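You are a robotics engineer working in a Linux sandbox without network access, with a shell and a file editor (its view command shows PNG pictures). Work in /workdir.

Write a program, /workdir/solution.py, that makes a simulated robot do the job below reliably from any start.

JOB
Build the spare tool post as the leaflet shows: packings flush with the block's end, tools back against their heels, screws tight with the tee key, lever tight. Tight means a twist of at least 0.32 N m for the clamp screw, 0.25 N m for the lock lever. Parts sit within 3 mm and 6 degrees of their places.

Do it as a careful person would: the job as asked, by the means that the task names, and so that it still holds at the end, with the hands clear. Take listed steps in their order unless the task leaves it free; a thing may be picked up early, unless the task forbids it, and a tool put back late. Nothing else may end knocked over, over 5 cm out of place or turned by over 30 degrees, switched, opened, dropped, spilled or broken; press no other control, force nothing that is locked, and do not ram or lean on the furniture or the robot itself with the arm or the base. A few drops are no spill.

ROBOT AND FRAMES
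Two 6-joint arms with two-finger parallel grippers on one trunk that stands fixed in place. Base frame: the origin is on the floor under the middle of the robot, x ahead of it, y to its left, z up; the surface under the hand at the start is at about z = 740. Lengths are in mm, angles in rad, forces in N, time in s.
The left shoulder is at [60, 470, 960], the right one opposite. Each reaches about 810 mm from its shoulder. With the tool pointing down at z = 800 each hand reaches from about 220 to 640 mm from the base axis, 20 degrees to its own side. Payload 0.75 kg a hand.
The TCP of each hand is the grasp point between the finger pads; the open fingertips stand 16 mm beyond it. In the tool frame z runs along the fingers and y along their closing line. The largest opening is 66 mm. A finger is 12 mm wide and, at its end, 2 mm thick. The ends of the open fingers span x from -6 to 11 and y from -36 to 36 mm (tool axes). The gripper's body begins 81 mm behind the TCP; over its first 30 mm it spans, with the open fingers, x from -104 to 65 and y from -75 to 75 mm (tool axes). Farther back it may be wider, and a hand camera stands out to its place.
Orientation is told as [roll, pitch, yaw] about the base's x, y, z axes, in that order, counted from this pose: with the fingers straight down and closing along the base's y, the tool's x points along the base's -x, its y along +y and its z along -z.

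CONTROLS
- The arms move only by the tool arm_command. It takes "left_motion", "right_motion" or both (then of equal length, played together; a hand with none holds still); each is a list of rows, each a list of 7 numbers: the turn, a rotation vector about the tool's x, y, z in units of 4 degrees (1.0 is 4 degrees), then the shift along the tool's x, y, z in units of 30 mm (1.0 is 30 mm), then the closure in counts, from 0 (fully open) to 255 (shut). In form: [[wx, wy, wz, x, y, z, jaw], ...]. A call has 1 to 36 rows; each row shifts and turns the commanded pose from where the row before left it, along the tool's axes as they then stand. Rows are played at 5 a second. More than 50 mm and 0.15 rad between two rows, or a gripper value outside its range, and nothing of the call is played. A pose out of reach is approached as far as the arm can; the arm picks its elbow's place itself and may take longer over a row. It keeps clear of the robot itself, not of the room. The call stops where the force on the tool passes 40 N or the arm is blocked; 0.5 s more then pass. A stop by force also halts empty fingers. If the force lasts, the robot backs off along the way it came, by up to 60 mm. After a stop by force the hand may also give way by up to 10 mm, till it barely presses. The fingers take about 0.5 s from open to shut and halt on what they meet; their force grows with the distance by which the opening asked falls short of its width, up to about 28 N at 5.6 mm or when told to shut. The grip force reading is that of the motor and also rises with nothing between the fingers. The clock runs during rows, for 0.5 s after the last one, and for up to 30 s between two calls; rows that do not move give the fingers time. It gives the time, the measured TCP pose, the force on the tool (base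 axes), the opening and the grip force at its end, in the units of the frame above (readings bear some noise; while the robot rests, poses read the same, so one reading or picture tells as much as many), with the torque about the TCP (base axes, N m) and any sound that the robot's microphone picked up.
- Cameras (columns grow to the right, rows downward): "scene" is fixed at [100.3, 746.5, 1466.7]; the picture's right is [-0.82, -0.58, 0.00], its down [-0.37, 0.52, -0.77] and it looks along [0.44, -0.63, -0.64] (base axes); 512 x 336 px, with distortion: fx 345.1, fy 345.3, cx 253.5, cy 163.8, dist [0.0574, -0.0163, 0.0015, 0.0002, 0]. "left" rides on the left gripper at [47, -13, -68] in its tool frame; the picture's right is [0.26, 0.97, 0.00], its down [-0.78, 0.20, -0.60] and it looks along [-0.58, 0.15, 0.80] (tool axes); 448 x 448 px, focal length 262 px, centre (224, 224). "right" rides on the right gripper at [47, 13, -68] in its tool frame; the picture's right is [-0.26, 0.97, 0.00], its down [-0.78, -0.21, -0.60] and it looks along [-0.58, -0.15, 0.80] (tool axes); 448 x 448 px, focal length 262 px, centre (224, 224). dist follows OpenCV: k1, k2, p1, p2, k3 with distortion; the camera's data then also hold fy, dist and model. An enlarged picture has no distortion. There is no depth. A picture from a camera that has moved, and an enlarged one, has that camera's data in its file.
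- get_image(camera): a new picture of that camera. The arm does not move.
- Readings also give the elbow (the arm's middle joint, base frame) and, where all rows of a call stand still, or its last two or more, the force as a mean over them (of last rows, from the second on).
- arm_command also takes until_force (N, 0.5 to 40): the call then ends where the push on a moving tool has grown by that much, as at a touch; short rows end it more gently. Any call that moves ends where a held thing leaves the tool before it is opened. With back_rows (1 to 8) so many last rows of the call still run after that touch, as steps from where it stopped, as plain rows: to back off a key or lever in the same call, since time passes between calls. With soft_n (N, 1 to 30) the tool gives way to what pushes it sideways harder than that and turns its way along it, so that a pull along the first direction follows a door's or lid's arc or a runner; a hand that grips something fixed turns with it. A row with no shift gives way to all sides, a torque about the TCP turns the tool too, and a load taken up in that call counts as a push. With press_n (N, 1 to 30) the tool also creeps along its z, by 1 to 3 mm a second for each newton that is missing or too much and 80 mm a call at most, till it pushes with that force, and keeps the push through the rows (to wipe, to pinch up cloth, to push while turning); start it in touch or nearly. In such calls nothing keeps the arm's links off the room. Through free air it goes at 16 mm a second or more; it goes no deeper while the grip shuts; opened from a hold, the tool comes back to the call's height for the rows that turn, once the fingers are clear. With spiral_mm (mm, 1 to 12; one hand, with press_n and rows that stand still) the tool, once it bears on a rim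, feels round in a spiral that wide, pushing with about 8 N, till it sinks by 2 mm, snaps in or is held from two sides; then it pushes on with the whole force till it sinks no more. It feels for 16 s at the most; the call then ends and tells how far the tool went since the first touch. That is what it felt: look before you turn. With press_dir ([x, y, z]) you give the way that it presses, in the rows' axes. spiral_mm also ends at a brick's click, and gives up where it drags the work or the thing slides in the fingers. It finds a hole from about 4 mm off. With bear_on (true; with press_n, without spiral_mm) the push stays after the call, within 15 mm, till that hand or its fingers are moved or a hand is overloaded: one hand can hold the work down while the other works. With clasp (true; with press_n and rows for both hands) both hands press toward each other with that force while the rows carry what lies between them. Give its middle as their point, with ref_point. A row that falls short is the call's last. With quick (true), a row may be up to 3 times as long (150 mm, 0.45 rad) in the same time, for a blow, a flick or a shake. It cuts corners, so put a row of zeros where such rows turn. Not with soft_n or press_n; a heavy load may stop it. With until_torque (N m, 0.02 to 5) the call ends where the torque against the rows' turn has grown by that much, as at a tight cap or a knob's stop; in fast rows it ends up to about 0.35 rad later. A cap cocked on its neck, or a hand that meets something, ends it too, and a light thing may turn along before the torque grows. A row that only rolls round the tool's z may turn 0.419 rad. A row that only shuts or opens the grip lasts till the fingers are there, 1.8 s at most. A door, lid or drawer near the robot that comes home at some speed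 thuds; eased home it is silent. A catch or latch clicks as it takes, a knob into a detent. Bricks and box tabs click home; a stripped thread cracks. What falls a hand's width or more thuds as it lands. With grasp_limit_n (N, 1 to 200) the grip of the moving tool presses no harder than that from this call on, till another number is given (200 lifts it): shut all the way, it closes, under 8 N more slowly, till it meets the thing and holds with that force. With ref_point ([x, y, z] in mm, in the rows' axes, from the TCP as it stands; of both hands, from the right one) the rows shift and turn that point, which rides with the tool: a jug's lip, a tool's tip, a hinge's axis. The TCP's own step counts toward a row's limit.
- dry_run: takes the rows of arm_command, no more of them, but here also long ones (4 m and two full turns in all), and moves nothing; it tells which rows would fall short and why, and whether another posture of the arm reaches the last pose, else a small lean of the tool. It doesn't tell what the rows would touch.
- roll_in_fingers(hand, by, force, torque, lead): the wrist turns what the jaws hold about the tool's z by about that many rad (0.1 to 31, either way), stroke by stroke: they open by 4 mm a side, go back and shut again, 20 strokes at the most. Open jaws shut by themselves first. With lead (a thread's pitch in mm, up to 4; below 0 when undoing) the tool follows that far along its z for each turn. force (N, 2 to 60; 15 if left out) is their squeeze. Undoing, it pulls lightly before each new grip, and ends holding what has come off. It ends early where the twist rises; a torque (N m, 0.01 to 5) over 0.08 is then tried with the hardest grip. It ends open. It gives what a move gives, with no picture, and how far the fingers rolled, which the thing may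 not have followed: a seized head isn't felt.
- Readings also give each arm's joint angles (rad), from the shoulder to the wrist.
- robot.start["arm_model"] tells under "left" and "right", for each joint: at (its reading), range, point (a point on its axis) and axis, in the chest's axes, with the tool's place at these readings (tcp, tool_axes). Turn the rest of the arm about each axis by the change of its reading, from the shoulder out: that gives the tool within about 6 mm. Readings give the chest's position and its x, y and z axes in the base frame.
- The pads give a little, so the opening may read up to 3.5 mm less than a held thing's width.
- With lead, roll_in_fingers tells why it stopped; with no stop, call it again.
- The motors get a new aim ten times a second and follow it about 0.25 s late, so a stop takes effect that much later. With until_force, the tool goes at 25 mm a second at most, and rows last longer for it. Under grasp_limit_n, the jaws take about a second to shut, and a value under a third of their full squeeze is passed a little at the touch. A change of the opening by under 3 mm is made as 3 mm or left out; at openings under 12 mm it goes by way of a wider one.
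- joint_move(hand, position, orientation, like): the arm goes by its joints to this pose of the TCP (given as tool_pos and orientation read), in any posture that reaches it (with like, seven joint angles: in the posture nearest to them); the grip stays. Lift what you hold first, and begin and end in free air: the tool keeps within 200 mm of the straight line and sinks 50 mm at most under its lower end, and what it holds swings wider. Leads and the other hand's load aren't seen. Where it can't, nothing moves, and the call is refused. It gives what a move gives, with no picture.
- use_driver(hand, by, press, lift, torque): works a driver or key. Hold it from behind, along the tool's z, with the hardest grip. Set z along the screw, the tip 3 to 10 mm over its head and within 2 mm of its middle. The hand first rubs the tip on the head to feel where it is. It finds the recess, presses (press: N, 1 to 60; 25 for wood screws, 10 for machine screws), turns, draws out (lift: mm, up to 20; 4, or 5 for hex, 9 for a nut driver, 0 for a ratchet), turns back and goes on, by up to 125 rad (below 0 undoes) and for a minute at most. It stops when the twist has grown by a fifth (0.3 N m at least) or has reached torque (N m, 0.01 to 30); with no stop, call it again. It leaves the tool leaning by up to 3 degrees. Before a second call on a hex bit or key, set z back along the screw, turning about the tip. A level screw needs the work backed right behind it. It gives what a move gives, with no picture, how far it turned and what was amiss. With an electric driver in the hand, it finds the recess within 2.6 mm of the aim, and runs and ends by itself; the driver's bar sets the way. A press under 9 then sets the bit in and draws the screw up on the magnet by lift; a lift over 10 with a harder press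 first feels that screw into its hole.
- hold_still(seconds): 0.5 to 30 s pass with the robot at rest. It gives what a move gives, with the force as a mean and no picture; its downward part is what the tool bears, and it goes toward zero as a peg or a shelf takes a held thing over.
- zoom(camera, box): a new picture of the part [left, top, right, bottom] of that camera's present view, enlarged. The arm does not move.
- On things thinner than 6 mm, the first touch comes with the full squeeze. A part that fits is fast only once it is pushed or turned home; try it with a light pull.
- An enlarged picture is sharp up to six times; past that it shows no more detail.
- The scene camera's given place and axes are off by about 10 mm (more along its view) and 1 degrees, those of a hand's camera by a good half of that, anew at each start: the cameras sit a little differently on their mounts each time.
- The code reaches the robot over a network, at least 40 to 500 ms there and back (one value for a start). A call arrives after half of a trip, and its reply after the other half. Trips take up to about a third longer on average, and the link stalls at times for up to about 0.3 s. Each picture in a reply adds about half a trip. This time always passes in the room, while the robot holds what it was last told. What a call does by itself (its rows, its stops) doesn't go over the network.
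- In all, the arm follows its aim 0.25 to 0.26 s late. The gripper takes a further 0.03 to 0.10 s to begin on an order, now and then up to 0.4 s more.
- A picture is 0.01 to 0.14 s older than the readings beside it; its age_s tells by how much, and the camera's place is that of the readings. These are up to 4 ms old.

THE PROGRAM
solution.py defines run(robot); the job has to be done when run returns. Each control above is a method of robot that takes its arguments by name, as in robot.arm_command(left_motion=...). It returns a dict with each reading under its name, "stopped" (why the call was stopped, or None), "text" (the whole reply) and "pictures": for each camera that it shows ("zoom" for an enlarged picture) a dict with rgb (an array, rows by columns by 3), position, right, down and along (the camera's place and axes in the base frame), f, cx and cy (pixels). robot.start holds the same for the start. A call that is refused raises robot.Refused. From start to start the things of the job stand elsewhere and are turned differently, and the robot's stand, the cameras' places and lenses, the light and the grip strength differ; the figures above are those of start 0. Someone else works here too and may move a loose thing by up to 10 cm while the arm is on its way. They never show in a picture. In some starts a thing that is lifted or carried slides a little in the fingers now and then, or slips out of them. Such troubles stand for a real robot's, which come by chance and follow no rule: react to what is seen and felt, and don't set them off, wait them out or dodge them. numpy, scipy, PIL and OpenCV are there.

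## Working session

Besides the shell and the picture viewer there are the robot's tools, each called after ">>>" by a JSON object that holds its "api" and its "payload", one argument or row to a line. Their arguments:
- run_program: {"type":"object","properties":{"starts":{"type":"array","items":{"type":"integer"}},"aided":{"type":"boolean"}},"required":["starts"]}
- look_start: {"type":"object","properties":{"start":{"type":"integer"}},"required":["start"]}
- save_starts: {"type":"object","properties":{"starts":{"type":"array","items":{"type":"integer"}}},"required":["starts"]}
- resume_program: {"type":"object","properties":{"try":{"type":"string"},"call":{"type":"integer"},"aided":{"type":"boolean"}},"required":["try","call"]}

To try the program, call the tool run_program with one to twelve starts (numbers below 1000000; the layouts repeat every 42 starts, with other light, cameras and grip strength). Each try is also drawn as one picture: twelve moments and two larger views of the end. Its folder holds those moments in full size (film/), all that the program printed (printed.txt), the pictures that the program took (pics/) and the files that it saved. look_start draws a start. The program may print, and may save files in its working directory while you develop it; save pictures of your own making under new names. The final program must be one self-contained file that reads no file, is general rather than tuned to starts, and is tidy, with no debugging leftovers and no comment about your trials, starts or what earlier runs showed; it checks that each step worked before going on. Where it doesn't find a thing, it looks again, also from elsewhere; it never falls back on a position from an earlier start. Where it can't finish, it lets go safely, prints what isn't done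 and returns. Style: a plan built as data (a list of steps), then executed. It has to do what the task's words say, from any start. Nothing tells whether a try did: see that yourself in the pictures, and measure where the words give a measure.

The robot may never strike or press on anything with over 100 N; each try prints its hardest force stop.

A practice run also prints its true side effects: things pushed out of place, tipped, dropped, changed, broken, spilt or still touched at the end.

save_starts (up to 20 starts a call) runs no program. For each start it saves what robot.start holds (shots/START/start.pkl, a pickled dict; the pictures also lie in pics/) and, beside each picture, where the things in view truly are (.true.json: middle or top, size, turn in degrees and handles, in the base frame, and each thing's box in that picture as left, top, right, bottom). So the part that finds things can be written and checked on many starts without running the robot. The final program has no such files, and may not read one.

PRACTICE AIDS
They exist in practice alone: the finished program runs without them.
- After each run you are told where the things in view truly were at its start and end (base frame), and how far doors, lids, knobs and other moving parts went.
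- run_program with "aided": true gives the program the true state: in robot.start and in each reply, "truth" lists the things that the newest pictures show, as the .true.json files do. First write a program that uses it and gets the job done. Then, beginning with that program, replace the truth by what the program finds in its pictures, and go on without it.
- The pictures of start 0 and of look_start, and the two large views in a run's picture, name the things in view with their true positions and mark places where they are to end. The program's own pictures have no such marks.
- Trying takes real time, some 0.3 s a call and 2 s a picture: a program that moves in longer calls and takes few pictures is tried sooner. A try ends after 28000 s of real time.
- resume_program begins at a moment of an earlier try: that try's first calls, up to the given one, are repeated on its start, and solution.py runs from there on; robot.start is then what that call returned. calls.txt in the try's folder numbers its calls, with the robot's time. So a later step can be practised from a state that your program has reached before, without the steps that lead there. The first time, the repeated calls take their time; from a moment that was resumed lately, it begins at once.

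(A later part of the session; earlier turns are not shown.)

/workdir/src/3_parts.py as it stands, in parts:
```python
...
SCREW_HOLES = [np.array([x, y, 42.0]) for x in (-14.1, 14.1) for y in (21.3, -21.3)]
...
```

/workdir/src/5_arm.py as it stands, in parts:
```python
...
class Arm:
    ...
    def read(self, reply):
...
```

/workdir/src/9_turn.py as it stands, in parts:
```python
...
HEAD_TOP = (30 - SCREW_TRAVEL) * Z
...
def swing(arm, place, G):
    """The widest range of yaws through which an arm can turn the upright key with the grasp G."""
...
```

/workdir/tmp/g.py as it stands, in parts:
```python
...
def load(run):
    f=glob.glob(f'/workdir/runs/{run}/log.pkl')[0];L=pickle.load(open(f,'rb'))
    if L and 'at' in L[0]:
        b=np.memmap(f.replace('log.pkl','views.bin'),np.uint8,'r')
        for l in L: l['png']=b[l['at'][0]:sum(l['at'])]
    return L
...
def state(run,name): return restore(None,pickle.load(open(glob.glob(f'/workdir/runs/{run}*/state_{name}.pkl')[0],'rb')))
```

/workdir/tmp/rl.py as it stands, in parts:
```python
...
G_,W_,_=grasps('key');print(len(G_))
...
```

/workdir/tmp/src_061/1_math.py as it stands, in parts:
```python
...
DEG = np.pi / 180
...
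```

```bash
cd /workdir && cat > tmp/sp.py <<'E'
exec(open('/workdir/tmp/rl.py').read().split('for f in sys')[0])
c=state('062_start84',1)
for a in c.arms: a.errors*=0
gs=np.flatnonzero(W_==14)[:27]
for x in (510,560,610):
  for y in (-120,-70,-20,30,80,130):
    heads=np.add(SCREW_HOLES, HEAD_TOP + 3 * Z)+[x,y,793.6]
    S=np.array([[[np.ptp(swing(arm,h,G_[g])) for h in heads] for g in gs] for arm in c.arms])/DEG
    print(x,y,'common',S.min(2).max(1),'each L',S[0].max(0),'R',S[1].max(0),'g',S.min(2).argmax(1))
E
python tmp/sp.py; grep -h "slide" -r shots/*/pics/000_scene.true.json | head -2 | cut -c1-300; for f in runs/06[12]*/state_0.pkl runs/017*/state_survey.pkl; do python -c "
import pickle;print('$f'.split('/')[1],pickle.load(open('$f','rb'))['things'][0]['pose'][:2,3].round(-1),end='; ')"; done
```

```text
524
510 -120 common [ 15. 145.] each L [65. 30. 50. 25.] R [160. 330. 145. 160.] g [1 7]
510 -70 common [ 35. 115.] each L [90. 75. 75. 60.] R [135. 155. 125. 140.] g [2 7]
510 -20 common [75. 90.] each L [115.  90. 100.  75.] R [115. 130. 100. 125.] g [6 7]
510 30 common [100.  70.] each L [135. 120. 125. 110.] R [ 90. 115.  70.  95.] g [7 6]
510 80 common [125.  35.] each L [160. 140. 145. 130.] R [65. 80. 50. 65.] g [7 5]
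510 130 common [145.  10.] each L [330. 165. 170. 145.] R [25. 60. 10. 40.] g [7 1]
560 -120 common [  5. 110.] each L [30. 10. 20.  5.] R [135. 150. 120. 135.] g [1 7]
560 -70 common [ 20. 100.] each L [75. 40. 55. 20.] R [115. 135. 100. 115.] g [1 6]
560 -20 common [40. 75.] each L [90. 65. 75. 60.] R [ 90. 110.  75.  90.] g [6 6]
560 30 common [75. 30.] each L [115.  95. 100.  75.] R [70. 85. 50. 65.] g [6 2]
560 80 common [90. 20.] each L [135. 120. 120. 105.] R [30. 65. 25. 50.] g [ 7 24]
560 130 common [120.   5.] each L [155. 135. 135. 120.] R [ 5. 25.  5. 15.] g [7 0]
610 -120 common [ 5. 90.] each L [10.  5.  5.  5.] R [110. 125.  90. 110.] g [1 6]
610 -70 common [ 5. 65.] each L [35. 15. 15.  5.] R [ 85. 100.  65.  85.] g [1 6]
610 -20 common [25. 35.] each L [70. 45. 50. 25.] R [70. 80. 50. 75.] g [2 5]
610 30 common [35. 20.] each L [85. 75. 65. 55.] R [35. 65. 25. 40.] g [ 1 24]
610 80 common [70.  5.] each L [110.  85.  90.  70.] R [10. 25.  5. 20.] g [6 0]
610 130 common [95.  5.] each L [130. 110. 110.  95.] R [5. 5. 5. 5.] g [6 0]
061_start42 [560.  30.]; 061_start43 [510. -20.]; 061_start44 [460.  80.]; 061_start45 [510. 130.]; 061_start47 [510. -20.]; 061_start49 [510. -70.]; 061_start50 [450.  80.]; 061_start53 [410.  30.]; 061_start54 [560.  30.]; 061_start56 [510.  70.]; 061_start58 [420.  80.]; 061_start61 [510. -70.]; 062_start100 [420.  80.]; 062_start84 [560.  30.]; 062_start85 [510. -20.]; 062_start86 [460.  80.]; 062_start87 [510. 130.]; 062_start89 [510. -20.]; 062_start91 [500. -70.]; 062_start94 [460.  40.]; 062_start95 [410.  30.]; 062_start96 [560.  30.]; 017_start0 [550.  30.]; 017_start1 [510. -20.]; 017_start10 [460.  40.]; 017_start11 [410.  30.]; 017_start2 [460.  80.]; 017_start3 [510. 130.]; 017_start4 [510. 130.]; 017_start5 [510.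 -20.]; 017_start6 [460.  30.]; 017_start7 [500. -70.]; 017_start8 [460.  80.]; 017_start9 [510. -70.]; 
```

```bash
cd /workdir && wc -l src/*.py && cat src/5_arm.py
```

```text
   150 src/1_math.py
   320 src/2_vision.py
   158 src/3_parts.py
   145 src/4_find.py
   273 src/5_arm.py
   282 src/6_cell.py
   188 src/7_grasp.py
   440 src/8_handle.py
   373 src/9_turn.py
   179 src/9_zplan.py
   107 src/dev.py
  2615 total

# ---------------------------------------------------------------- the arms

SIDES = {'left': -1, 'right': 1}
RANGES = np.array([[-3.0, 3.0], [-1.7, 1.15], [0.64, 2.9], [-2.9, 2.9], [0.2, 2.1], [-2.95, 2.95]])
STOPS = np.array([[-3.03, 3.03], [-1.8, 1.2], [0.61, 3.08], [-3.03, 3.03], [0.1, 2.18], [-3.03, 3.03]])
READING_OFFSETS = np.array([0, -1.4, 0.9, 0, -0.2, 0]) / 1000
DROOP = np.array([0, 54, 16, 40, 40, 0]) / 1e6
YIELD = np.array([0, 6, 2, 16, 16, 16]) / 1e6
FRICTION = np.array([2, 10.5, 6.5, 3, 4, 2.5]) / 1000
TRUNK_FRONT, TRUNK_TOP = 182, 843
UPPER_ARM, CROOK = np.hypot(60, 300), np.arctan2(60, 300)


def shoulder(side):
    return np.array([60, -470 * SIDES[side], 960.0])


def links(side, q):
    s = SIDES[side]
    steps = [at(*shoulder(side)) @ rz(s * q[0]), ry(q[1]), at(60, 0, 300) @ ry(q[2]),
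             at(z=300) @ rz(s * q[3]), ry(q[4]), rz(s * q[5]) @ at(z=200)]
    return np.array(list(itertools.accumulate(steps, np.matmul)))


def forward(side, q):
    return links(side, q)[-1]


def jacobian(side, q, point=(0, 0, 0)):
    """How the tool turns, and a point of the tool frame moves, with each joint."""
    L = links(side, q)
    axes = np.where(np.array([1, 0, 0, 1, 0, 1])[:, None], SIDES[side] * L[:, :3, 2], L[:, :3, 1])
    return np.concatenate([axes.T, np.cross(axes, apply(L[-1], point) - L[:, :3, 3]).T])


def elbow_angle(side, T):
    """The elbow's angle at one tool pose or many; a pose that is too far gives a straight elbow."""
    reach = length(T[..., :3, 3] - 200 * T[..., :3, 2] - shoulder(side))
    return CROOK + np.arccos(np.clip((reach ** 2 - UPPER_ARM ** 2 - 300 ** 2) / (600 * UPPER_ARM), -1, 1))


def inverse(side, T):
    """The joint angles of one tool pose or many."""
    s, wrist = SIDES[side], (T[..., :3, 3] - 200 * T[..., :3, 2] - shoulder(side)).T
    bend = elbow_angle(side, T) - CROOK
    lift = np.arctan2(np.hypot(*wrist[:2]), wrist[2]) - np.arctan2(300 * np.sin(bend), UPPER_ARM + 300 * np.cos(bend))
    forearm = Rotation.from_euler('ZY', np.transpose([heading(wrist), lift + bend]))
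    x, y, z = (forearm.inv().as_matrix() @ T[..., :3, :3]).T
    return np.transpose([s * heading(wrist), lift - CROOK, bend + CROOK, s * heading(z),
                         np.arccos(np.clip(z[2], -1, 1)), s * np.arctan2(y[2], -x[2])])


def trunk_gap(T):
    """The gap between the gripper, at one pose or many, and the robot's trunk."""
    poses, skin = T.reshape(-1, 4, 4), gripper_shape(OPEN).skin[0][::12]
    gaps, near = np.full(len(poses), 100.0), poses[:, 0, 3] - 200 * poses[:, 0, 2].clip(0) < TRUNK_FRONT + 170
    x, z = (poses[near, k, :3] @ skin.T + poses[near, k, 3:] for k in (0, 2))
    gaps[near] = np.maximum(x - TRUNK_FRONT, z - TRUNK_TOP).min(1)
    return gaps.reshape(T.shape[:-2])


def leverage(side, q):
    """The lever of the hand's weight about each joint."""
    return jacobian(side, q, (0, 0, -100))[5]


def camera_pose(picture):
    axes = np.stack([picture['right'], picture['down'], picture['along']], 1)
    return pose(Rotation.from_matrix(axes).as_matrix(), picture['position'])


class Arm:
    """One arm.  It leads each joint's command by that joint's droop and friction."""

    def __init__(self, robot, side, fallen):
        self.robot, self.side, self.fallen, self.twin = robot, side, fallen, None
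        self.errors = np.zeros(14)
        self.lead, self.band = np.zeros(6), np.zeros(6)
        self.jaw, self.held, self.grasp, self.width = 0.0, None, None, 0.0
        self.command, self.rows, self.goal, self.directions = None, [], None, None
        self.jolted, self.way_out = False, None
        self.read(robot.start)
        self.lens = inv(forward(side, self.q)) @ camera_pose(robot.start['pictures'][side])

    def read(self, reply):
        side, self.reply = self.side, reply
        told = pose(Rotation.from_euler('xyz', reply[side + '_orientation']).as_matrix() @ ry(np.pi)[:3, :3],
                    reply[side + '_tool_pos'])
        q = np.delete(reply[side + '_joint angles'], 2) + READING_OFFSETS
        J, trust = jacobian(side, q), belief(0.06, 0.12)
        self.q = q + np.linalg.solve(J.T @ trust @ J + np.eye(6) / 0.0007 ** 2, J.T @ trust @ gap(told, forward(side, q)))
        self.opening = reply[side + '_opening']

    def true_pose(self, q, errors=None):
        """Where the fingers truly are at these readings: joint offsets, sag, and the fingers' seat."""
        e = self.errors if errors is None else errors
        sag = np.array([0, e[6], e[7], 0, 0, 0]) * leverage(self.side, q) / 500
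        return forward(self.side, q + e[:6] + sag) @ twist(e[8:])

    @property
    def pose(self):
        return self.true_pose(self.q)

    def joints(self, T):
        """The readings at which the fingers truly are at T."""
        q = inverse(self.side, T @ inv(twist(self.errors[8:]))) - self.errors[:6]
        return q - np.array([0, *self.errors[6:8], 0, 0, 0]) * leverage(self.side, q) / 500

    def leeway(self, T):
        """How far the joints are from the ends of their ranges, and from the trunk, at one tool pose or many."""
        q = inverse(self.side, T) - self.errors[:6]
        return np.minimum(np.minimum(q - RANGES[:, 0], RANGES[:, 1] - q).min(-1), trunk_gap(T) / 400)

    def azimuth(self, point):
        return heading(np.subtract(point[:2], shoulder(self.side)[:2]))

    def balls(self, q):
        """Balls that cover the forearm and the hand: their centres and radii."""
        L = links(self.side, q)
        forearm = np.c_[np.linspace(L[2, :3, 3], L[3, :3, 3], 6), np.full(6, 50)]
        return np.concatenate([forearm, np.c_[apply(L[-1], HAND_BALLS[:, :3]), HAND_BALLS[:, 3]]])

    def aim(self, q, directions):
        """The commanded pose that holds the joints at q while they turn in these directions."""
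        droop = DROOP * leverage(self.side, q)
        if self.held:
            centre = apply(self.held.in_hand, self.held.shape.middle)
            droop += YIELD * WEIGHTS.get(self.held.kind, 0.5) * jacobian(self.side, q, centre)[5]
        friction = FRICTION + 0.42 * abs(droop) + self.band
        return forward(self.side, np.clip(q + droop + self.lead + directions * friction, *STOPS.T))

    def queue(self, *poses):
        """Adds the rows that lead to these commanded poses."""
        for T in poses:
            for piece in between(self.command, T, 48, 0.145):
                d = gap(inv(self.command) @ piece, np.eye(4))
                self.rows.append([*d[:3] / (4 * DEG), *d[3:] / 30, self.jaw])
                self.command = piece

    def trace(self, path):
        """Adds the rows that run through these joint readings."""
        path = np.array([self.goal if self.rows else self.q, *path])
        if abs(np.diff(path, axis=0)).max() > 1.0:
            raise Trouble(f'the {self.side} wrist would have to swing round')
        directions = np.clip(np.diff(path, axis=0) / 0.0004, -1, 1)
        self.queue(*[self.aim(q, d) for q, d in zip(path, [directions[0], *directions])])
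        self.goal, self.directions = path[-1], directions[-1]

    def send(self, **options):
        """Plays the rows."""
        rows, self.rows = self.rows, []
        for k in range(0, len(rows), 36):
            self.read(self.robot.arm_command(**{self.side + '_motion': rows[k:k + 36]}, **options))
            self.twin.read(self.reply)
            if why := self.reply['stopped'] or 'out of reach' in self.reply['text'] and 'a pose is out of reach':
                self.command, self.jolted = forward(self.side, self.q), True
                self.resync()
                raise (Slip if 'left the tool' in why else Stop)(f'the {self.side} arm was stopped: {why}')

    def follow(self, path, free=True):
        """Runs through joint readings and rests in the middle of the friction's band, where nothing creeps."""
        for _ in range(3):
            self.trace(path)
            self.queue(self.command, self.command, self.aim(self.goal, 0))
            try:
                self.send()
                break
            except Slip:
                self.check_hold()
                path = path[length(path - self.q).argmin():]
        if free and abs(self.goal - self.q).max() > 0.06:
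            self.jolted = True
            raise Trouble(f'the {self.side} arm does not get where it is sent')
        if free:
            short = np.clip(self.goal - self.q, -0.012, 0.012)
            self.lead = np.clip(self.lead + 0.25 * short * abs(self.directions), -0.02, 0.02)
            self.band = np.clip(self.band + 0.06 * short * self.directions, -0.003, 0.004)

    def arrive(self, path):
        """Follows a path through free air to a pose that the hand can come back to."""
        self.way_out = None
        self.follow(path)
        if abs(self.lead).max() > 0.008:
            self.resync()
        self.way_out = self.pose

    def line(self, *poses, step=15.0, turn=0.1):
        """Joint readings on straight lines through true poses, from where the rows end."""
        first = self.true_pose(self.goal) if self.rows else self.pose
        return [self.joints(T) for A, B in zip([first, *poses], poses) for T in between(A, B, step, turn)]

    def glide(self, *poses, step=15.0, turn=0.1, free=True):
        self.follow(self.line(*poses, step=step, turn=turn), free)

    def twist_about(self, point):
        """The twist on the tool, in N m, about the vertical through a point."""
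        force, torque = (self.reply[self.side + name] for name in ('_contact_force', '_ft_torque'))
        return torque[2] + np.cross(self.pose[:3, 3] - point, force)[2] / 1000

    def check_hold(self):
        if self.held and not -4.5 < self.opening - self.width < 4:
            lost, self.held = self.held, None
            self.fallen.add(lost.kind)
            raise Slip(f'the {lost.kind} is not in the fingers')

    def roll(self, angle):
        """Adds rows that turn only the last joint."""
        n = int(abs(angle) / 0.36) + 1
        self.rows += [[0, 0, angle / n / (4 * DEG), 0, 0, 0, self.jaw] for _ in range(n + 1)]
        self.rows[-1][2], self.command = 0, self.command @ rz(angle)

    def settle(self, T, point=TIP, sideways=0.6, height=1.0, tries=5, free=True):
        """Small corrections, with as few of the large joints as will do, until a tool point is in place."""
        learned = self.lead, self.band
        for _ in range(tries):
            error = gap(T @ at(*point), self.pose @ at(*point))
            if length(error[3:5]) < sideways and abs(error[5]) < height and length(error[:3]) < 0.8 * DEG:
                break
            J, trust = jacobian(self.side, self.q, point), belief(0.4, (sideways / 2, sideways / 2, height / 2))
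            choices = []
            for moving in itertools.product((0, 1), repeat=3):
                K = J * [*moving, 1, 1, 1]
                step = np.linalg.solve(K.T @ trust @ K + np.eye(6) / 0.02 ** 2, K.T @ trust @ error)
                left = error - K @ step
                choices.append((left @ trust @ left + 3 * sum(moving), step))
            self.follow([self.q + min(choices, key=lambda c: c[0])[1]], free)
        if length(gap(T @ at(*point), self.pose @ at(*point))[3:]) > 3.5:
            self.lead, self.band = learned

    def set_jaw(self, opening):
        """Takes effect with the next move."""
        self.jaw = float(np.clip(255 * (1 - opening / OPEN), 0, 255))

    def grip(self, opening, **options):
        self.set_jaw(opening)
        self.queue(self.command, self.command)
        self.send(**options)

    def wake(self, T):
        """Sets the commanded pose anew, by a move of the joints."""
        q = self.joints(T)
        command = self.aim(q - self.lead, 0)
        angles = Rotation.from_matrix((command @ ry(np.pi))[:3, :3]).as_euler('xyz')
        self.read(self.robot.joint_move(hand=self.side, position=command[:3, 3], orientation=angles,
                                        like=np.insert(q, 2, 0)))
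        self.command, self.lead, self.jolted = command, np.zeros(6), False

    def resync(self):
        """Makes the commanded pose known again; its reckoning is lost at a stop, and drifts with many rows."""
        with contextlib.suppress(self.robot.Refused):
            self.wake(self.pose)

    def looking(self, point, distance, azimuth, tilt, roll=0.0, pixel=(0, -0.3)):
        """The tool pose that shows a point in the part of the picture that the fingers leave free."""
        camera = tool_axes(azimuth, tilt, roll) @ self.lens
        return pose(camera, point - distance * unit(camera[:3, :3] @ [*pixel, 1])) @ inv(self.lens)

    def view(self, points=None, margin=1.25):
        """A new picture, enlarged round the points if there are any."""
        box = None
        if points is not None:
            P = apply(inv(self.pose @ self.lens), points)
            u = np.clip(224 + 262.3 * P[:, :2] / np.maximum(P[:, 2:], 10), 0, 448)
            size = int(np.clip(margin * np.ptp(u, axis=0).max() + 8, 76, 448))
            corner = np.clip((u.min(0) + u.max(0) - size) / 2, 0, 448 - size).astype(int).tolist()
            box = corner + [c + size for c in corner] if size < 400 else None
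        reply = self.robot.zoom(camera=self.side, box=box) if box else self.robot.get_image(camera=self.side)
        picture = reply['pictures']['zoom' if box else self.side]
        view = View(picture, self.pose @ self.lens, [(finger_shape(round(self.opening)), self.pose)])
        view.arm, view.q = self, self.q.copy()
        return view
```

```bash
cd /workdir && cat src/6_cell.py && cat src/dev.py && cat exp/full.py && cat build.sh
```

```text
# ---------------------------------------------------------------- the work cell

SURVEY_SPOTS = [(-160, 420), (0, 430), (150, 380), (130, 170), (-10, 220), (-160, 220), (-150, 30)]


@dataclass(eq=False)
class Thing:
    kind: str
    pose: np.ndarray
    mounted: bool = False
    in_hand: np.ndarray = field(default_factory=lambda: np.eye(4))

    @property
    def shape(self):
        return SHAPES[self.kind]

    @property
    def middle(self):
        return apply(self.pose, self.shape.middle)


class Cell:
    """The two arms, and what is known of the things round them."""

    def __init__(self, robot):
        self.fallen = set()
        self.arms = left, right = [Arm(robot, side, self.fallen) for side in SIDES]
        left.twin, right.twin = right, left
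        self.slide, self.table, self.margins, self.key_yaw = None, None, None, None
        self.things, self.sightings = [], []
        self.fitted, self.sockets = {}, {}

    @property
    def block(self):
        return self.all('block')[0]

    def move(self, thing, T):
        """Notes a thing's new pose.  What is fitted into the block goes with the block."""
        if thing.kind == 'block':
            for part in self.fitted.values():
                if part.kind != 'lever':
                    part.pose = T @ inv(thing.pose) @ part.pose
        thing.pose = T

    def unfit(self, thing):
        thing.mounted, self.fitted = False, {place: t for place, t in self.fitted.items() if t is not thing}

    def on_stud(self, thing):
        return length((thing.pose - self.slide.pose)[:2, 3]) < 10

    def standing(self, *but):
        """All the things that are in no hand."""
        return [t for t in self.things if t not in but and all(t is not arm.held for arm in self.arms)]

    def obstacles(self, *but):
        return np.concatenate([apply(t.pose, t.shape.skin[0]) for t in self.standing(*but)] + [np.zeros((1, 3))])

    def view(self, arm, points=None, margin=1.25):
        view, other = arm.view(points, margin), arm.twin
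        view.hands = view.blockers + [(gripper_shape(round(other.opening)), other.pose)]
        return self.aimed(view, None)

    def aimed(self, view, thing):
        """The view, with whatever is mounted or held as blockers of the sight on this thing."""
        view.blockers = view.hands + [(t.shape, t.pose) for t in self.standing(thing) if t.mounted]
        view.blockers += [(a.held.shape, a.pose @ a.held.in_hand) for a in self.arms if a.held not in (None, thing)]
        return view

    # ---- moving about

    def home(self, arm):
        return pose(tool_axes(0.15 * SIDES[arm.side]), shoulder(arm.side) + [300, 50 * SIDES[arm.side], 60])

    def apart(self, arm, q):
        """The gap between the hands and forearms, with this arm at the joint angles q."""
        mine, theirs = arm.balls(q), arm.twin.balls(arm.twin.q)
        return (length(mine[:, None, :3] - theirs[:, :3]) - mine[:, 3:] - theirs[:, 3]).min()

    def free_way(self, arm, goal):
        """Joint readings from here to the goal, over whatever stands in between; None if there are none."""
        points, opening, other = self.obstacles(), max(arm.opening, OPEN * (1 - arm.jaw / 255)), arm.twin
        if other.held:
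            points = np.concatenate([points, apply(other.pose, gripper_shape(round(other.opening)).skin[0]),
                                     apply(other.pose @ other.held.in_hand, other.held.shape.skin[0])])

        def gap_at(q):
            T = arm.true_pose(q)
            load = room(arm.held.shape, T @ arm.held.in_hand, points) if arm.held else np.inf
            return min(load, trunk_gap(T), room(gripper_shape(round(opening)), T, points))

        first, last = (gap_at(q) - 2 for q in (arm.q, goal))
        for wanted, rise in itertools.product((22, 12, 6), (0, 40, 80, 130, 190, 260)):
            floor = min(forward(arm.side, q)[2, 3] for q in (arm.q, goal))
            tops = [q - np.eye(6)[1] * max(0, floor + rise - forward(arm.side, q)[2, 3]) / abs(leverage(arm.side, q)[1])
                    for q in (arm.q, goal)]
            way = joint_line(arm.side, arm.q, *tops, goal)
            if all(gap_at(q) > min(wanted, first + 2 * k, last + 2 * (len(way) - 1 - k)) for k, q in enumerate(way)):
                return way

    def open_jaw(self, arm, opening):
        """Sets an empty hand's opening for its next move, after drawing back to where there is room for it."""
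        points = self.obstacles()
        back = next((b for b in range(0, 80, 20) if room(gripper_shape(round(opening)), arm.pose @ at(z=-b), points) > 8), 80)
        if back:
            arm.glide(arm.pose @ at(z=-back), step=10)
        arm.set_jaw(opening)

    def travel(self, arm, T, opening=OPEN):
        """Goes to a pose through free air; the other arm makes room if it has to."""
        if not arm.held:
            self.open_jaw(arm, opening)
        if arm.jolted:
            arm.resync()
        for back in (0, 30, 60):
            if way := self.free_way(arm, arm.joints(T @ at(z=-back))):
                way += [arm.joints(T @ at(z=-b)) for b in range(back - 15, -1, -15)]
                self.make_room(arm, way)
                return arm.arrive(way)
        raise Trouble(f'the {arm.side} arm has no free way')

    def make_room(self, arm, way):
        other = arm.twin
        away = other.held or length(gap(other.pose, self.home(other))[3:]) < 30
        if not away and min(self.apart(arm, q) for q in way) < 20:
            self.travel(other, self.home(other))

    # ---- calibration

    def find_fingers(self, arm):
        """Measures where the camera sits from the fingers in its pictures."""
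        arm.wake(pose(tool_axes(0.2 * SIDES[arm.side], 0.9), shoulder(arm.side) + [370, 110 * SIDES[arm.side], 140]))
        for _ in range(3):
            view = arm.view()
            view.camera, view.blockers, outline = arm.lens, [], finger_outline(arm.opening)
            starts = [view.slid(outline, at(*arm.lens[:3, 2] * depth), 40) for depth in range(-12, 13, 4)]
            fit = max((refine(outline, T, belief(0.5, 5), [view], pivot=arm.lens[:3, 3]) for T in starts),
                      key=lambda f: f.score)
            if fit.score > 0.45:
                arm.lens = inv(fit.pose) @ arm.lens
                return
            arm.glide(arm.pose @ ry(-0.25))
        raise Trouble(f'the {arm.side} camera does not show its fingers')

    def find_slide(self, arm):
        """Looks for the green plate of the slide and returns the picture's best fit."""
        for x, y in ((480, 0), (480, 130), (480, -130), (600, 0), (380, 0)):
            T = arm.looking(np.array([x, y, TABLE]), 370, arm.azimuth((x, y)) / 2, 0.15)
            if arm.leeway(T) < 0:
                continue
            self.travel(arm, T)
            view, shape, fits = arm.view(), SHAPES['slide'], []
            for dx, dy in itertools.product((-70, 70), (-80, 20, 120)):
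                start = view.slid(shape, at(x + dx, y + dy, TABLE + SLIDE_HEIGHT), 60, level=True)
                start = view.slid(shape, start, 16, level=True)
                fits.append(refine(shape, start, belief(4, 20), [view]))
            fit = max(fits, key=lambda f: f.score * min(f.points, 100))
            if fit.score > 0.55 and fit.points > 60:
                return view, fit
        raise Trouble('the slide is not found')

    def note_slide(self, view, fit):
        """Adds a sighting of the slide, and solves for its place and the errors of both arms."""
        spread = np.linalg.inv(fit.information + belief(20, 100)) + np.linalg.inv(belief(0.05, 0.25))
        weight = np.linalg.cholesky(np.linalg.inv(spread)).T
        self.sightings.append((view.arm, view.q, view.arm.lens @ inv(view.camera) @ fit.pose, weight))
        spreads = np.array([1.5 * DEG] * 6 + [0.3 * DEG] * 2 + [0.25 * DEG] * 3 + [1.0] * 3)

        def residuals(x):
            errors = dict(zip(self.arms, x[4:].reshape(2, -1) * spreads))
            slide = at(x[0], x[1], TABLE + SLIDE_HEIGHT + x[2]) @ rz(x[3] * DEG)
            seen = [w @ gap(arm.true_pose(q, errors[arm]) @ T, slide) for arm, q, T, w in self.sightings]
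            return np.concatenate(seen + [[x[2] / 0.3, x[3] / 10], x[4:]])

        x = np.concatenate([fit.pose[:2, 3], [0, 0]] + [arm.errors / spreads for arm in self.arms])
        x = least_squares(residuals, x, loss='soft_l1', f_scale=2.0, max_nfev=12).x
        for arm, errors in zip(self.arms, x[4:].reshape(2, -1) * spreads):
            arm.errors = errors
        if self.slide is None:
            self.slide = Thing('slide', np.eye(4), mounted=True)
            self.things.append(self.slide)
        self.slide.pose = at(x[0], x[1], TABLE + SLIDE_HEIGHT + x[2]) @ rz(x[3] * DEG)

    def calibrate(self, arm):
        self.note_slide(*self.find_slide(arm))
        shape, centre = self.slide.shape, apply(self.slide.pose, (0, -20, 15))
        for swing, tilt, roll, distance in ((0, 10, 0, 270), (-35, 15, 0, 260), (0, 0, -50, 270), (0, 0, 50, 270),
                                            (40, 15, 0, 260), (25, 35, 0, 230), (0, 45, 0, 300), (-25, 35, 0, 230),
                                            (0, 20, 0, 210)):
            poses = [arm.looking(centre, distance, arm.azimuth(centre) + swing * DEG, (tilt + more) * DEG, roll * DEG)
                     for more in (0, 10, 20)]
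            poses = [T for T in poses if arm.leeway(T) > 0.05 and T[2, 3] > TABLE + 150]
            if poses:
                self.travel(arm, poses[0])
                view = self.aimed(self.view(arm, apply(self.slide.pose, shape.corners), 1.1), self.slide)
                start = view.slid(shape, self.slide.pose, 40)
                fit = refine(shape, start, belief(2, 8), [view])
                if fit.score > 0.5:
                    self.note_slide(view, fit)
        if sum(sighting[0] is arm for sighting in self.sightings) < 4:
            raise Trouble(f'the {arm.side} arm could not be calibrated')
        self.travel(arm, self.home(arm))

    # ---- finding things

    def look_from_above(self, arm, spot, distance, swing=0.0, least_tilt=0):
        """Brings the camera over a spot, as steeply as the arm and the things round it allow."""
        for farther, tilt in itertools.product((0, 50, 100), range(least_tilt, 70, 10)):
            T = arm.looking(spot, distance + farther, arm.azimuth(spot) + swing, tilt * DEG, pixel=(0, -0.42))
            if arm.leeway(T) > 0.05 and room(gripper_shape(66), T, self.obstacles()) > 20:
                self.travel(arm, T)
                return True
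        return False

    def survey(self, shift=(0, 0), swing=0.0):
        """Pictures the whole table and finds all the loose things anew."""
        stud, views = self.slide.pose[:3, 3], []
        for arm in self.arms:
            for x, y in np.add(SURVEY_SPOTS, shift):
                if self.look_from_above(arm, stud + [x, -y * SIDES[arm.side], -SLIDE_HEIGHT], 310, swing):
                    views.append(self.view(arm))
            self.travel(arm, self.home(arm))
        chart = Chart(views, stud[:2] + [-260, -620], stud[:2] + [450, 620], self.fallen)
        margins = CELL * cv2.distanceTransform(np.pad(chart.table, 1), cv2.DIST_L2, 3)[1:-1, 1:-1]
        self.table, self.margins = chart.places[margins > 30][::40], margins[margins > 30][::40]
        self.things = [t for t in self.things if t.mounted or t not in self.standing()]
        for kind in LIES:
            for _ in range(COUNTS.get(kind, 1) + 3):
                if len(self.all(kind)) == COUNTS.get(kind, 1) or (found := chart.pick_out(kind))[0] < 0.95:
                    break
                thing = Thing(kind, found[1])
                real = found[0] > 1.5 or kind == 'leaflet' or self.inspect(thing)
                chart.strike(kind, thing.pose if real else found[1], real)
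                if real:
                    self.things.append(thing)

    def nearest_arm(self, point):
        """The arm that is nearest to a point, of those with an empty hand."""
        return min(self.arms, key=lambda arm: length(point - shoulder(arm.side)) + 1000 * bool(arm.held))

    def all(self, kind):
        return [t for t in self.things if t.kind == kind]

    def inspect(self, thing):
        """Looks closely from two sides; tells whether the thing is there or close by, and corrects its pose."""
        T, reach = thing.pose, thing.shape.radius + 14
        for swings in ((-0.6, 0.6, 0), (0.9, 0.2, -0.3), (-0.9, -0.2, 0.3)):
            centre, views = apply(T, thing.shape.middle), []
            arm, least_tilt = self.nearest_arm(centre), 15 * (thing.kind == 'packing')
            for swing in swings:
                if len(views) < 2 and self.look_from_above(arm, centre, 150 + 1.3 * reach, swing, least_tilt):
                    views.append(self.view(arm, centre + reach * circle(8), 1.0))
            if not views:
                return False
            chart = Chart(views, centre[:2] - reach - 10, centre[:2] + reach + 10, self.fallen)
            for other in self.all(thing.kind):
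                if other is not thing:
                    chart.strike(other.kind, other.pose)
            looks, T = chart.confirm(thing.kind, T)
            say('   look', thing.kind, round(looks, 2), P(T))
            if looks < 0.75 or looks > 1.12 and length(apply(T, thing.shape.middle) - centre) < 14:
                break
        thing.pose = T if looks > 1 else thing.pose
        return looks > 1


def room(shape, T, points, floor=True):
    """The gap that a shape at T leaves to the table and to the points."""
    corners = apply(T, shape.corners)
    near = ((points > corners.min(0) - 25) & (points < corners.max(0) + 25)).all(1)
    return shape.distance(apply(inv(T), points[near])).min(initial=min(25, corners[:, 2].min() - TABLE) if floor else 25)


def joint_line(side, *corners):
    """Joint angles on straight lines between the corners, in steps that make a row."""
    way = []
    for a, b in zip(corners, corners[1:]):
        speed = jacobian(side, (a + b) / 2) @ (b - a)
        n = int(np.ceil(max(length(speed[3:]) / 28, length(speed[:3]) / 0.11, abs(b - a).max() / 0.13)))
        way += [a + (b - a) * k / n for k in range(1, n + 1)]
    return way or [corners[-1]]


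import pickle,time,sys,os,traceback
np.set_printoptions(precision=2,suppress=True,linewidth=200)
class Dev: pass
D=Dev();D.views=[];D.tag='';D.calls=0;D.truth={};D.moves=[];D.t0=time.time();D.clock=0
class Spy:
    Refused=None
    def __init__(s,r): s.r=r;s.start=r.start;s.Refused=r.Refused
    def __getattr__(s,n):
        f=getattr(s.r,n)
        def g(**k):
            D.calls+=1;r=f(**k);D.last=r;D.clock=r.get('clock',D.clock)
            if r.get('stopped'): say('   !!',n,r['stopped'])
            if 'sound' in r.get('text','').lower() or 'heard' in r.get('text','').lower(): say('   SOUND',[l for l in r['text'].split('\n') if 'sound' in l.lower() or 'heard' in l.lower()])
            return r
        return g
def spool(b):
    with open('views.bin','ab') as f: k=f.tell();f.write(b.tobytes())
    return k,len(b)
_view=Arm.view
def _v(self,*a,**k):
    v=_view(self,*a,**k);v.log=dict(at=spool(cv2.imencode('.png',v.rgb)[1]),f=v.f,c=v.centre+.5,camera=v.camera.copy(),tag=D.tag,call=D.calls,side=self.side,q=self.q.copy(),pose=self.pose,opening=self.opening,truth=D.last.get('truth'),fits=[],lens=self.lens.copy());D.views.append(v.log);return v
Arm.view=_v
_refine=refine
def kind_of(sh): return next((k for k,v in SHAPES.items() if v is sh),None)
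def refine(shape,start,prior,views,*a,**k):
    f=_refine(shape,start,prior,views,*a,**k)
    for v in views:
        if hasattr(v,'log'): v.log['fits'].append((kind_of(shape),f.pose,f.score,f.points,start,v.camera.copy()))
    return f
def P(T): return f"[{T[0,3]:.1f} {T[1,3]:.1f} {T[2,3]:.1f} | "+' '.join(f'{a:.1f}' for a in Rotation.from_matrix(T[:3,:3]).as_euler('xyz',degrees=True))+']'
def G(A,B): g=gap(A,B);return f"(rot {g[:3]/DEG} mm {g[3:]})"
D.out=None
def say(*a):
    if D.out is None: D.out=open('log.txt','w')
    print(f'{D.calls:4d} {D.clock:5.0f}s',*a,file=D.out,flush=True)
def dump():
    pickle.dump(D.views,open('log.pkl','wb'));pickle.dump(D.moves,open('moves.pkl','wb'));say('real',round(time.time()-D.t0),'cpu',round(time.process_time()))
def state_of(c):
    T=c.things;ix=lambda t:None if t is None else T.index(t)
    return dict(things=[dict(t.__dict__) for t in T],arms=[{**{k:v for k,v in a.__dict__.items() if k not in('robot','reply','held','twin')},'held':ix(a.held)} for a in c.arms],extra={k:v for k,v in c.__dict__.items() if k not in('robot','arms','slide','things','sightings','watch','fitted')},fitted={k:ix(v) for k,v in c.fitted.items()})
def keep(c,name):
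    pickle.dump(dict(state_of(c),call=D.calls),open(f'state_{name}.pkl','wb'));say('== kept',name)
def restore(robot,s):
    c=Cell.__new__(Cell);c.robot=robot;c.things=[Thing(**t) for t in s['things']];c.slide=c.things[0];c.sightings=[];c.arms=[];c.__dict__.update(s['extra']);c.fitted={k:c.things[v] for k,v in s.get("fitted",{}).items()};c.__dict__.setdefault("sockets",{});c.__dict__.setdefault("fallen",set())
    if getattr(c,'margins',None) is None and getattr(c,'table',None) is not None:
        h=ConvexHull(c.table[:,:2]).equations;c.margins=30-(c.table[:,:2]@h[:,:2].T+h[:,2]).max(1)
    for a in s['arms']:
        A=Arm.__new__(Arm);A.jolted=False;A.way_out=None;A.__dict__.update(a);A.robot=robot;A.fallen=c.fallen;A.rows=[];A.held=None if a['held'] is None else c.things[a['held']];c.arms.append(A)
    c.arms[0].twin,c.arms[1].twin=c.arms[::-1]
    D.calls=s['call'];return c
def run(robot):
    robot=Spy(robot)
    try: experiment(robot)
    except Exception: say(traceback.format_exc())
    dump()

_follow=Arm.follow
def _f(self,path,*a,**k):
    q0=self.q.copy();lead=self.lead.copy();band=self.band.copy()
    try: _follow(self,path,*a,**k)
    finally: D.moves.append(dict(side=self.side,tag=D.tag,call=D.calls,q0=q0,path=np.array(path),q=self.q.copy(),lead=lead,band=band,cmd=inverse(self.side,self.command),W=np.r_[self.reply[self.side+'_ft_torque'],self.reply[self.side+'_contact_force']]))
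Arm.follow=_f

def traced(name,info=None):
    f=globals()[name]
    def g(*a,**k):
        old=D.tag;D.tag=name
        try: r=f(*a,**k)
        finally: D.tag=old
        if info: say(' ',name,info(r,*a))
        return r
    globals()[name]=g
traced('take',lambda a,c,s,i,g:f"{s.thing.kind} {a.side} skew {s.skew/DEG:.0f} moved {G(s.thing.pose,s.choice(i,g))} opening {a.opening} of {a.width} tilt {180-lean(a.pose)/DEG:.0f} score {D.views[-1]['fits'][-1][2]:.2f}")
traced('set_down',lambda r,c,a,T:P(T));traced('gauge',lambda r,c,a,t,*b:[[(f[0],round(f[2],2),f[3]) for f in v['fits']] for v in D.views[-2:]])
_insp=Cell.inspect
def _i(s,t):
    old=D.tag;D.tag='inspect';p=t.pose;r=_insp(s,t);D.tag=old;say('  inspect',t.kind,r,P(t.pose),G(t.pose,p));return r
Cell.inspect=_i
def resume(robot,run,name):
    s=pickle.load(open(f'/workdir/runs/{run}/state_{name}.pkl','rb'))
    old='fitted' in s['things'][0]
    if old: s['things'][0]['mounted']=s['things'][0].pop('fitted')
    c=restore(robot,s)
    if old:
        c.things+=[Thing(k,T) for k,T in pickle.load(open(f'/workdir/tmp/found{run.split("start")[1]}.pkl','rb'))]
        c.table=c.slide.pose[:3,3]+np.array([(x,y,-53.6) for x in range(-200,300,12) for y in range(-590,550,12)])
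    for a in c.arms: a.reply=robot.start
    return c
def shots(c,arm,pt,r,tag):
    D.tag=tag
    return [c.view(a,pt+r*np.r_[np.eye(3),-np.eye(3)],1.0) for a in (arm,arm.twin)]
def tr(name,near,r=14):
    T=[t for v in D.views[-2:] for t in (v['truth'] or []) if name in t['name'] and length(np.subtract(t['centre'][:2],near[:2]))<r and t['centre'][2]>795]
    return (T[-1]['centre'],T[-1]['yaw'],T[-1]['tilt']) if T else None
def FT(a): return a.reply[a.side+'_contact_force'],a.reply[a.side+'_ft_torque']
def ktr(near=None):
    T=[t for t in D.views[-1]['truth'] or [] if 'tee key' in t['name'] or ('clamp' in t['name'] and t['centre'][2]>800 and (near is None or length(np.subtract(t['centre'][:2],near[:2]))<8)) or 'slotted' in t['name']]
    return ' '.join(f"{t['name'][-5:]}{[int(v) for v in t['centre']]}y{t['yaw']:.0f}t{t['tilt']}" for t in T)
def parts():
    T=D.views[-1]['truth'] or [];b=[t for t in T if 'tool block' in t['name']]
    if not b: return None
    b=b[0];B=at(*b['centre'])@rz((wrap((b['yaw']-90)*DEG,np.pi)));row=[]
    for n in ('packing','lathe tool'):
        for t in sorted([t for t in T if n in t['name'] and 'rest' not in t['name'] and length(np.subtract(t['centre'],b['centre']))<45],key=lambda t:-t['centre'][1]):
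            row.append(apply(inv(B),t['centre'])[:2].round(1).tolist())
    return b['yaw'],b['tilt'],row
def experiment(robot):
    execute(Cell(robot), PLAN)
#!/bin/bash
cd /workdir
if [ "$1" = final ]; then cat src/[0-9]_*.py > solution.py; else cat src/[0-9]_*.py src/dev.py "$@" > solution.py; fi
python -c "import ast;ast.parse(open('solution.py').read())" && wc -l solution.py
```

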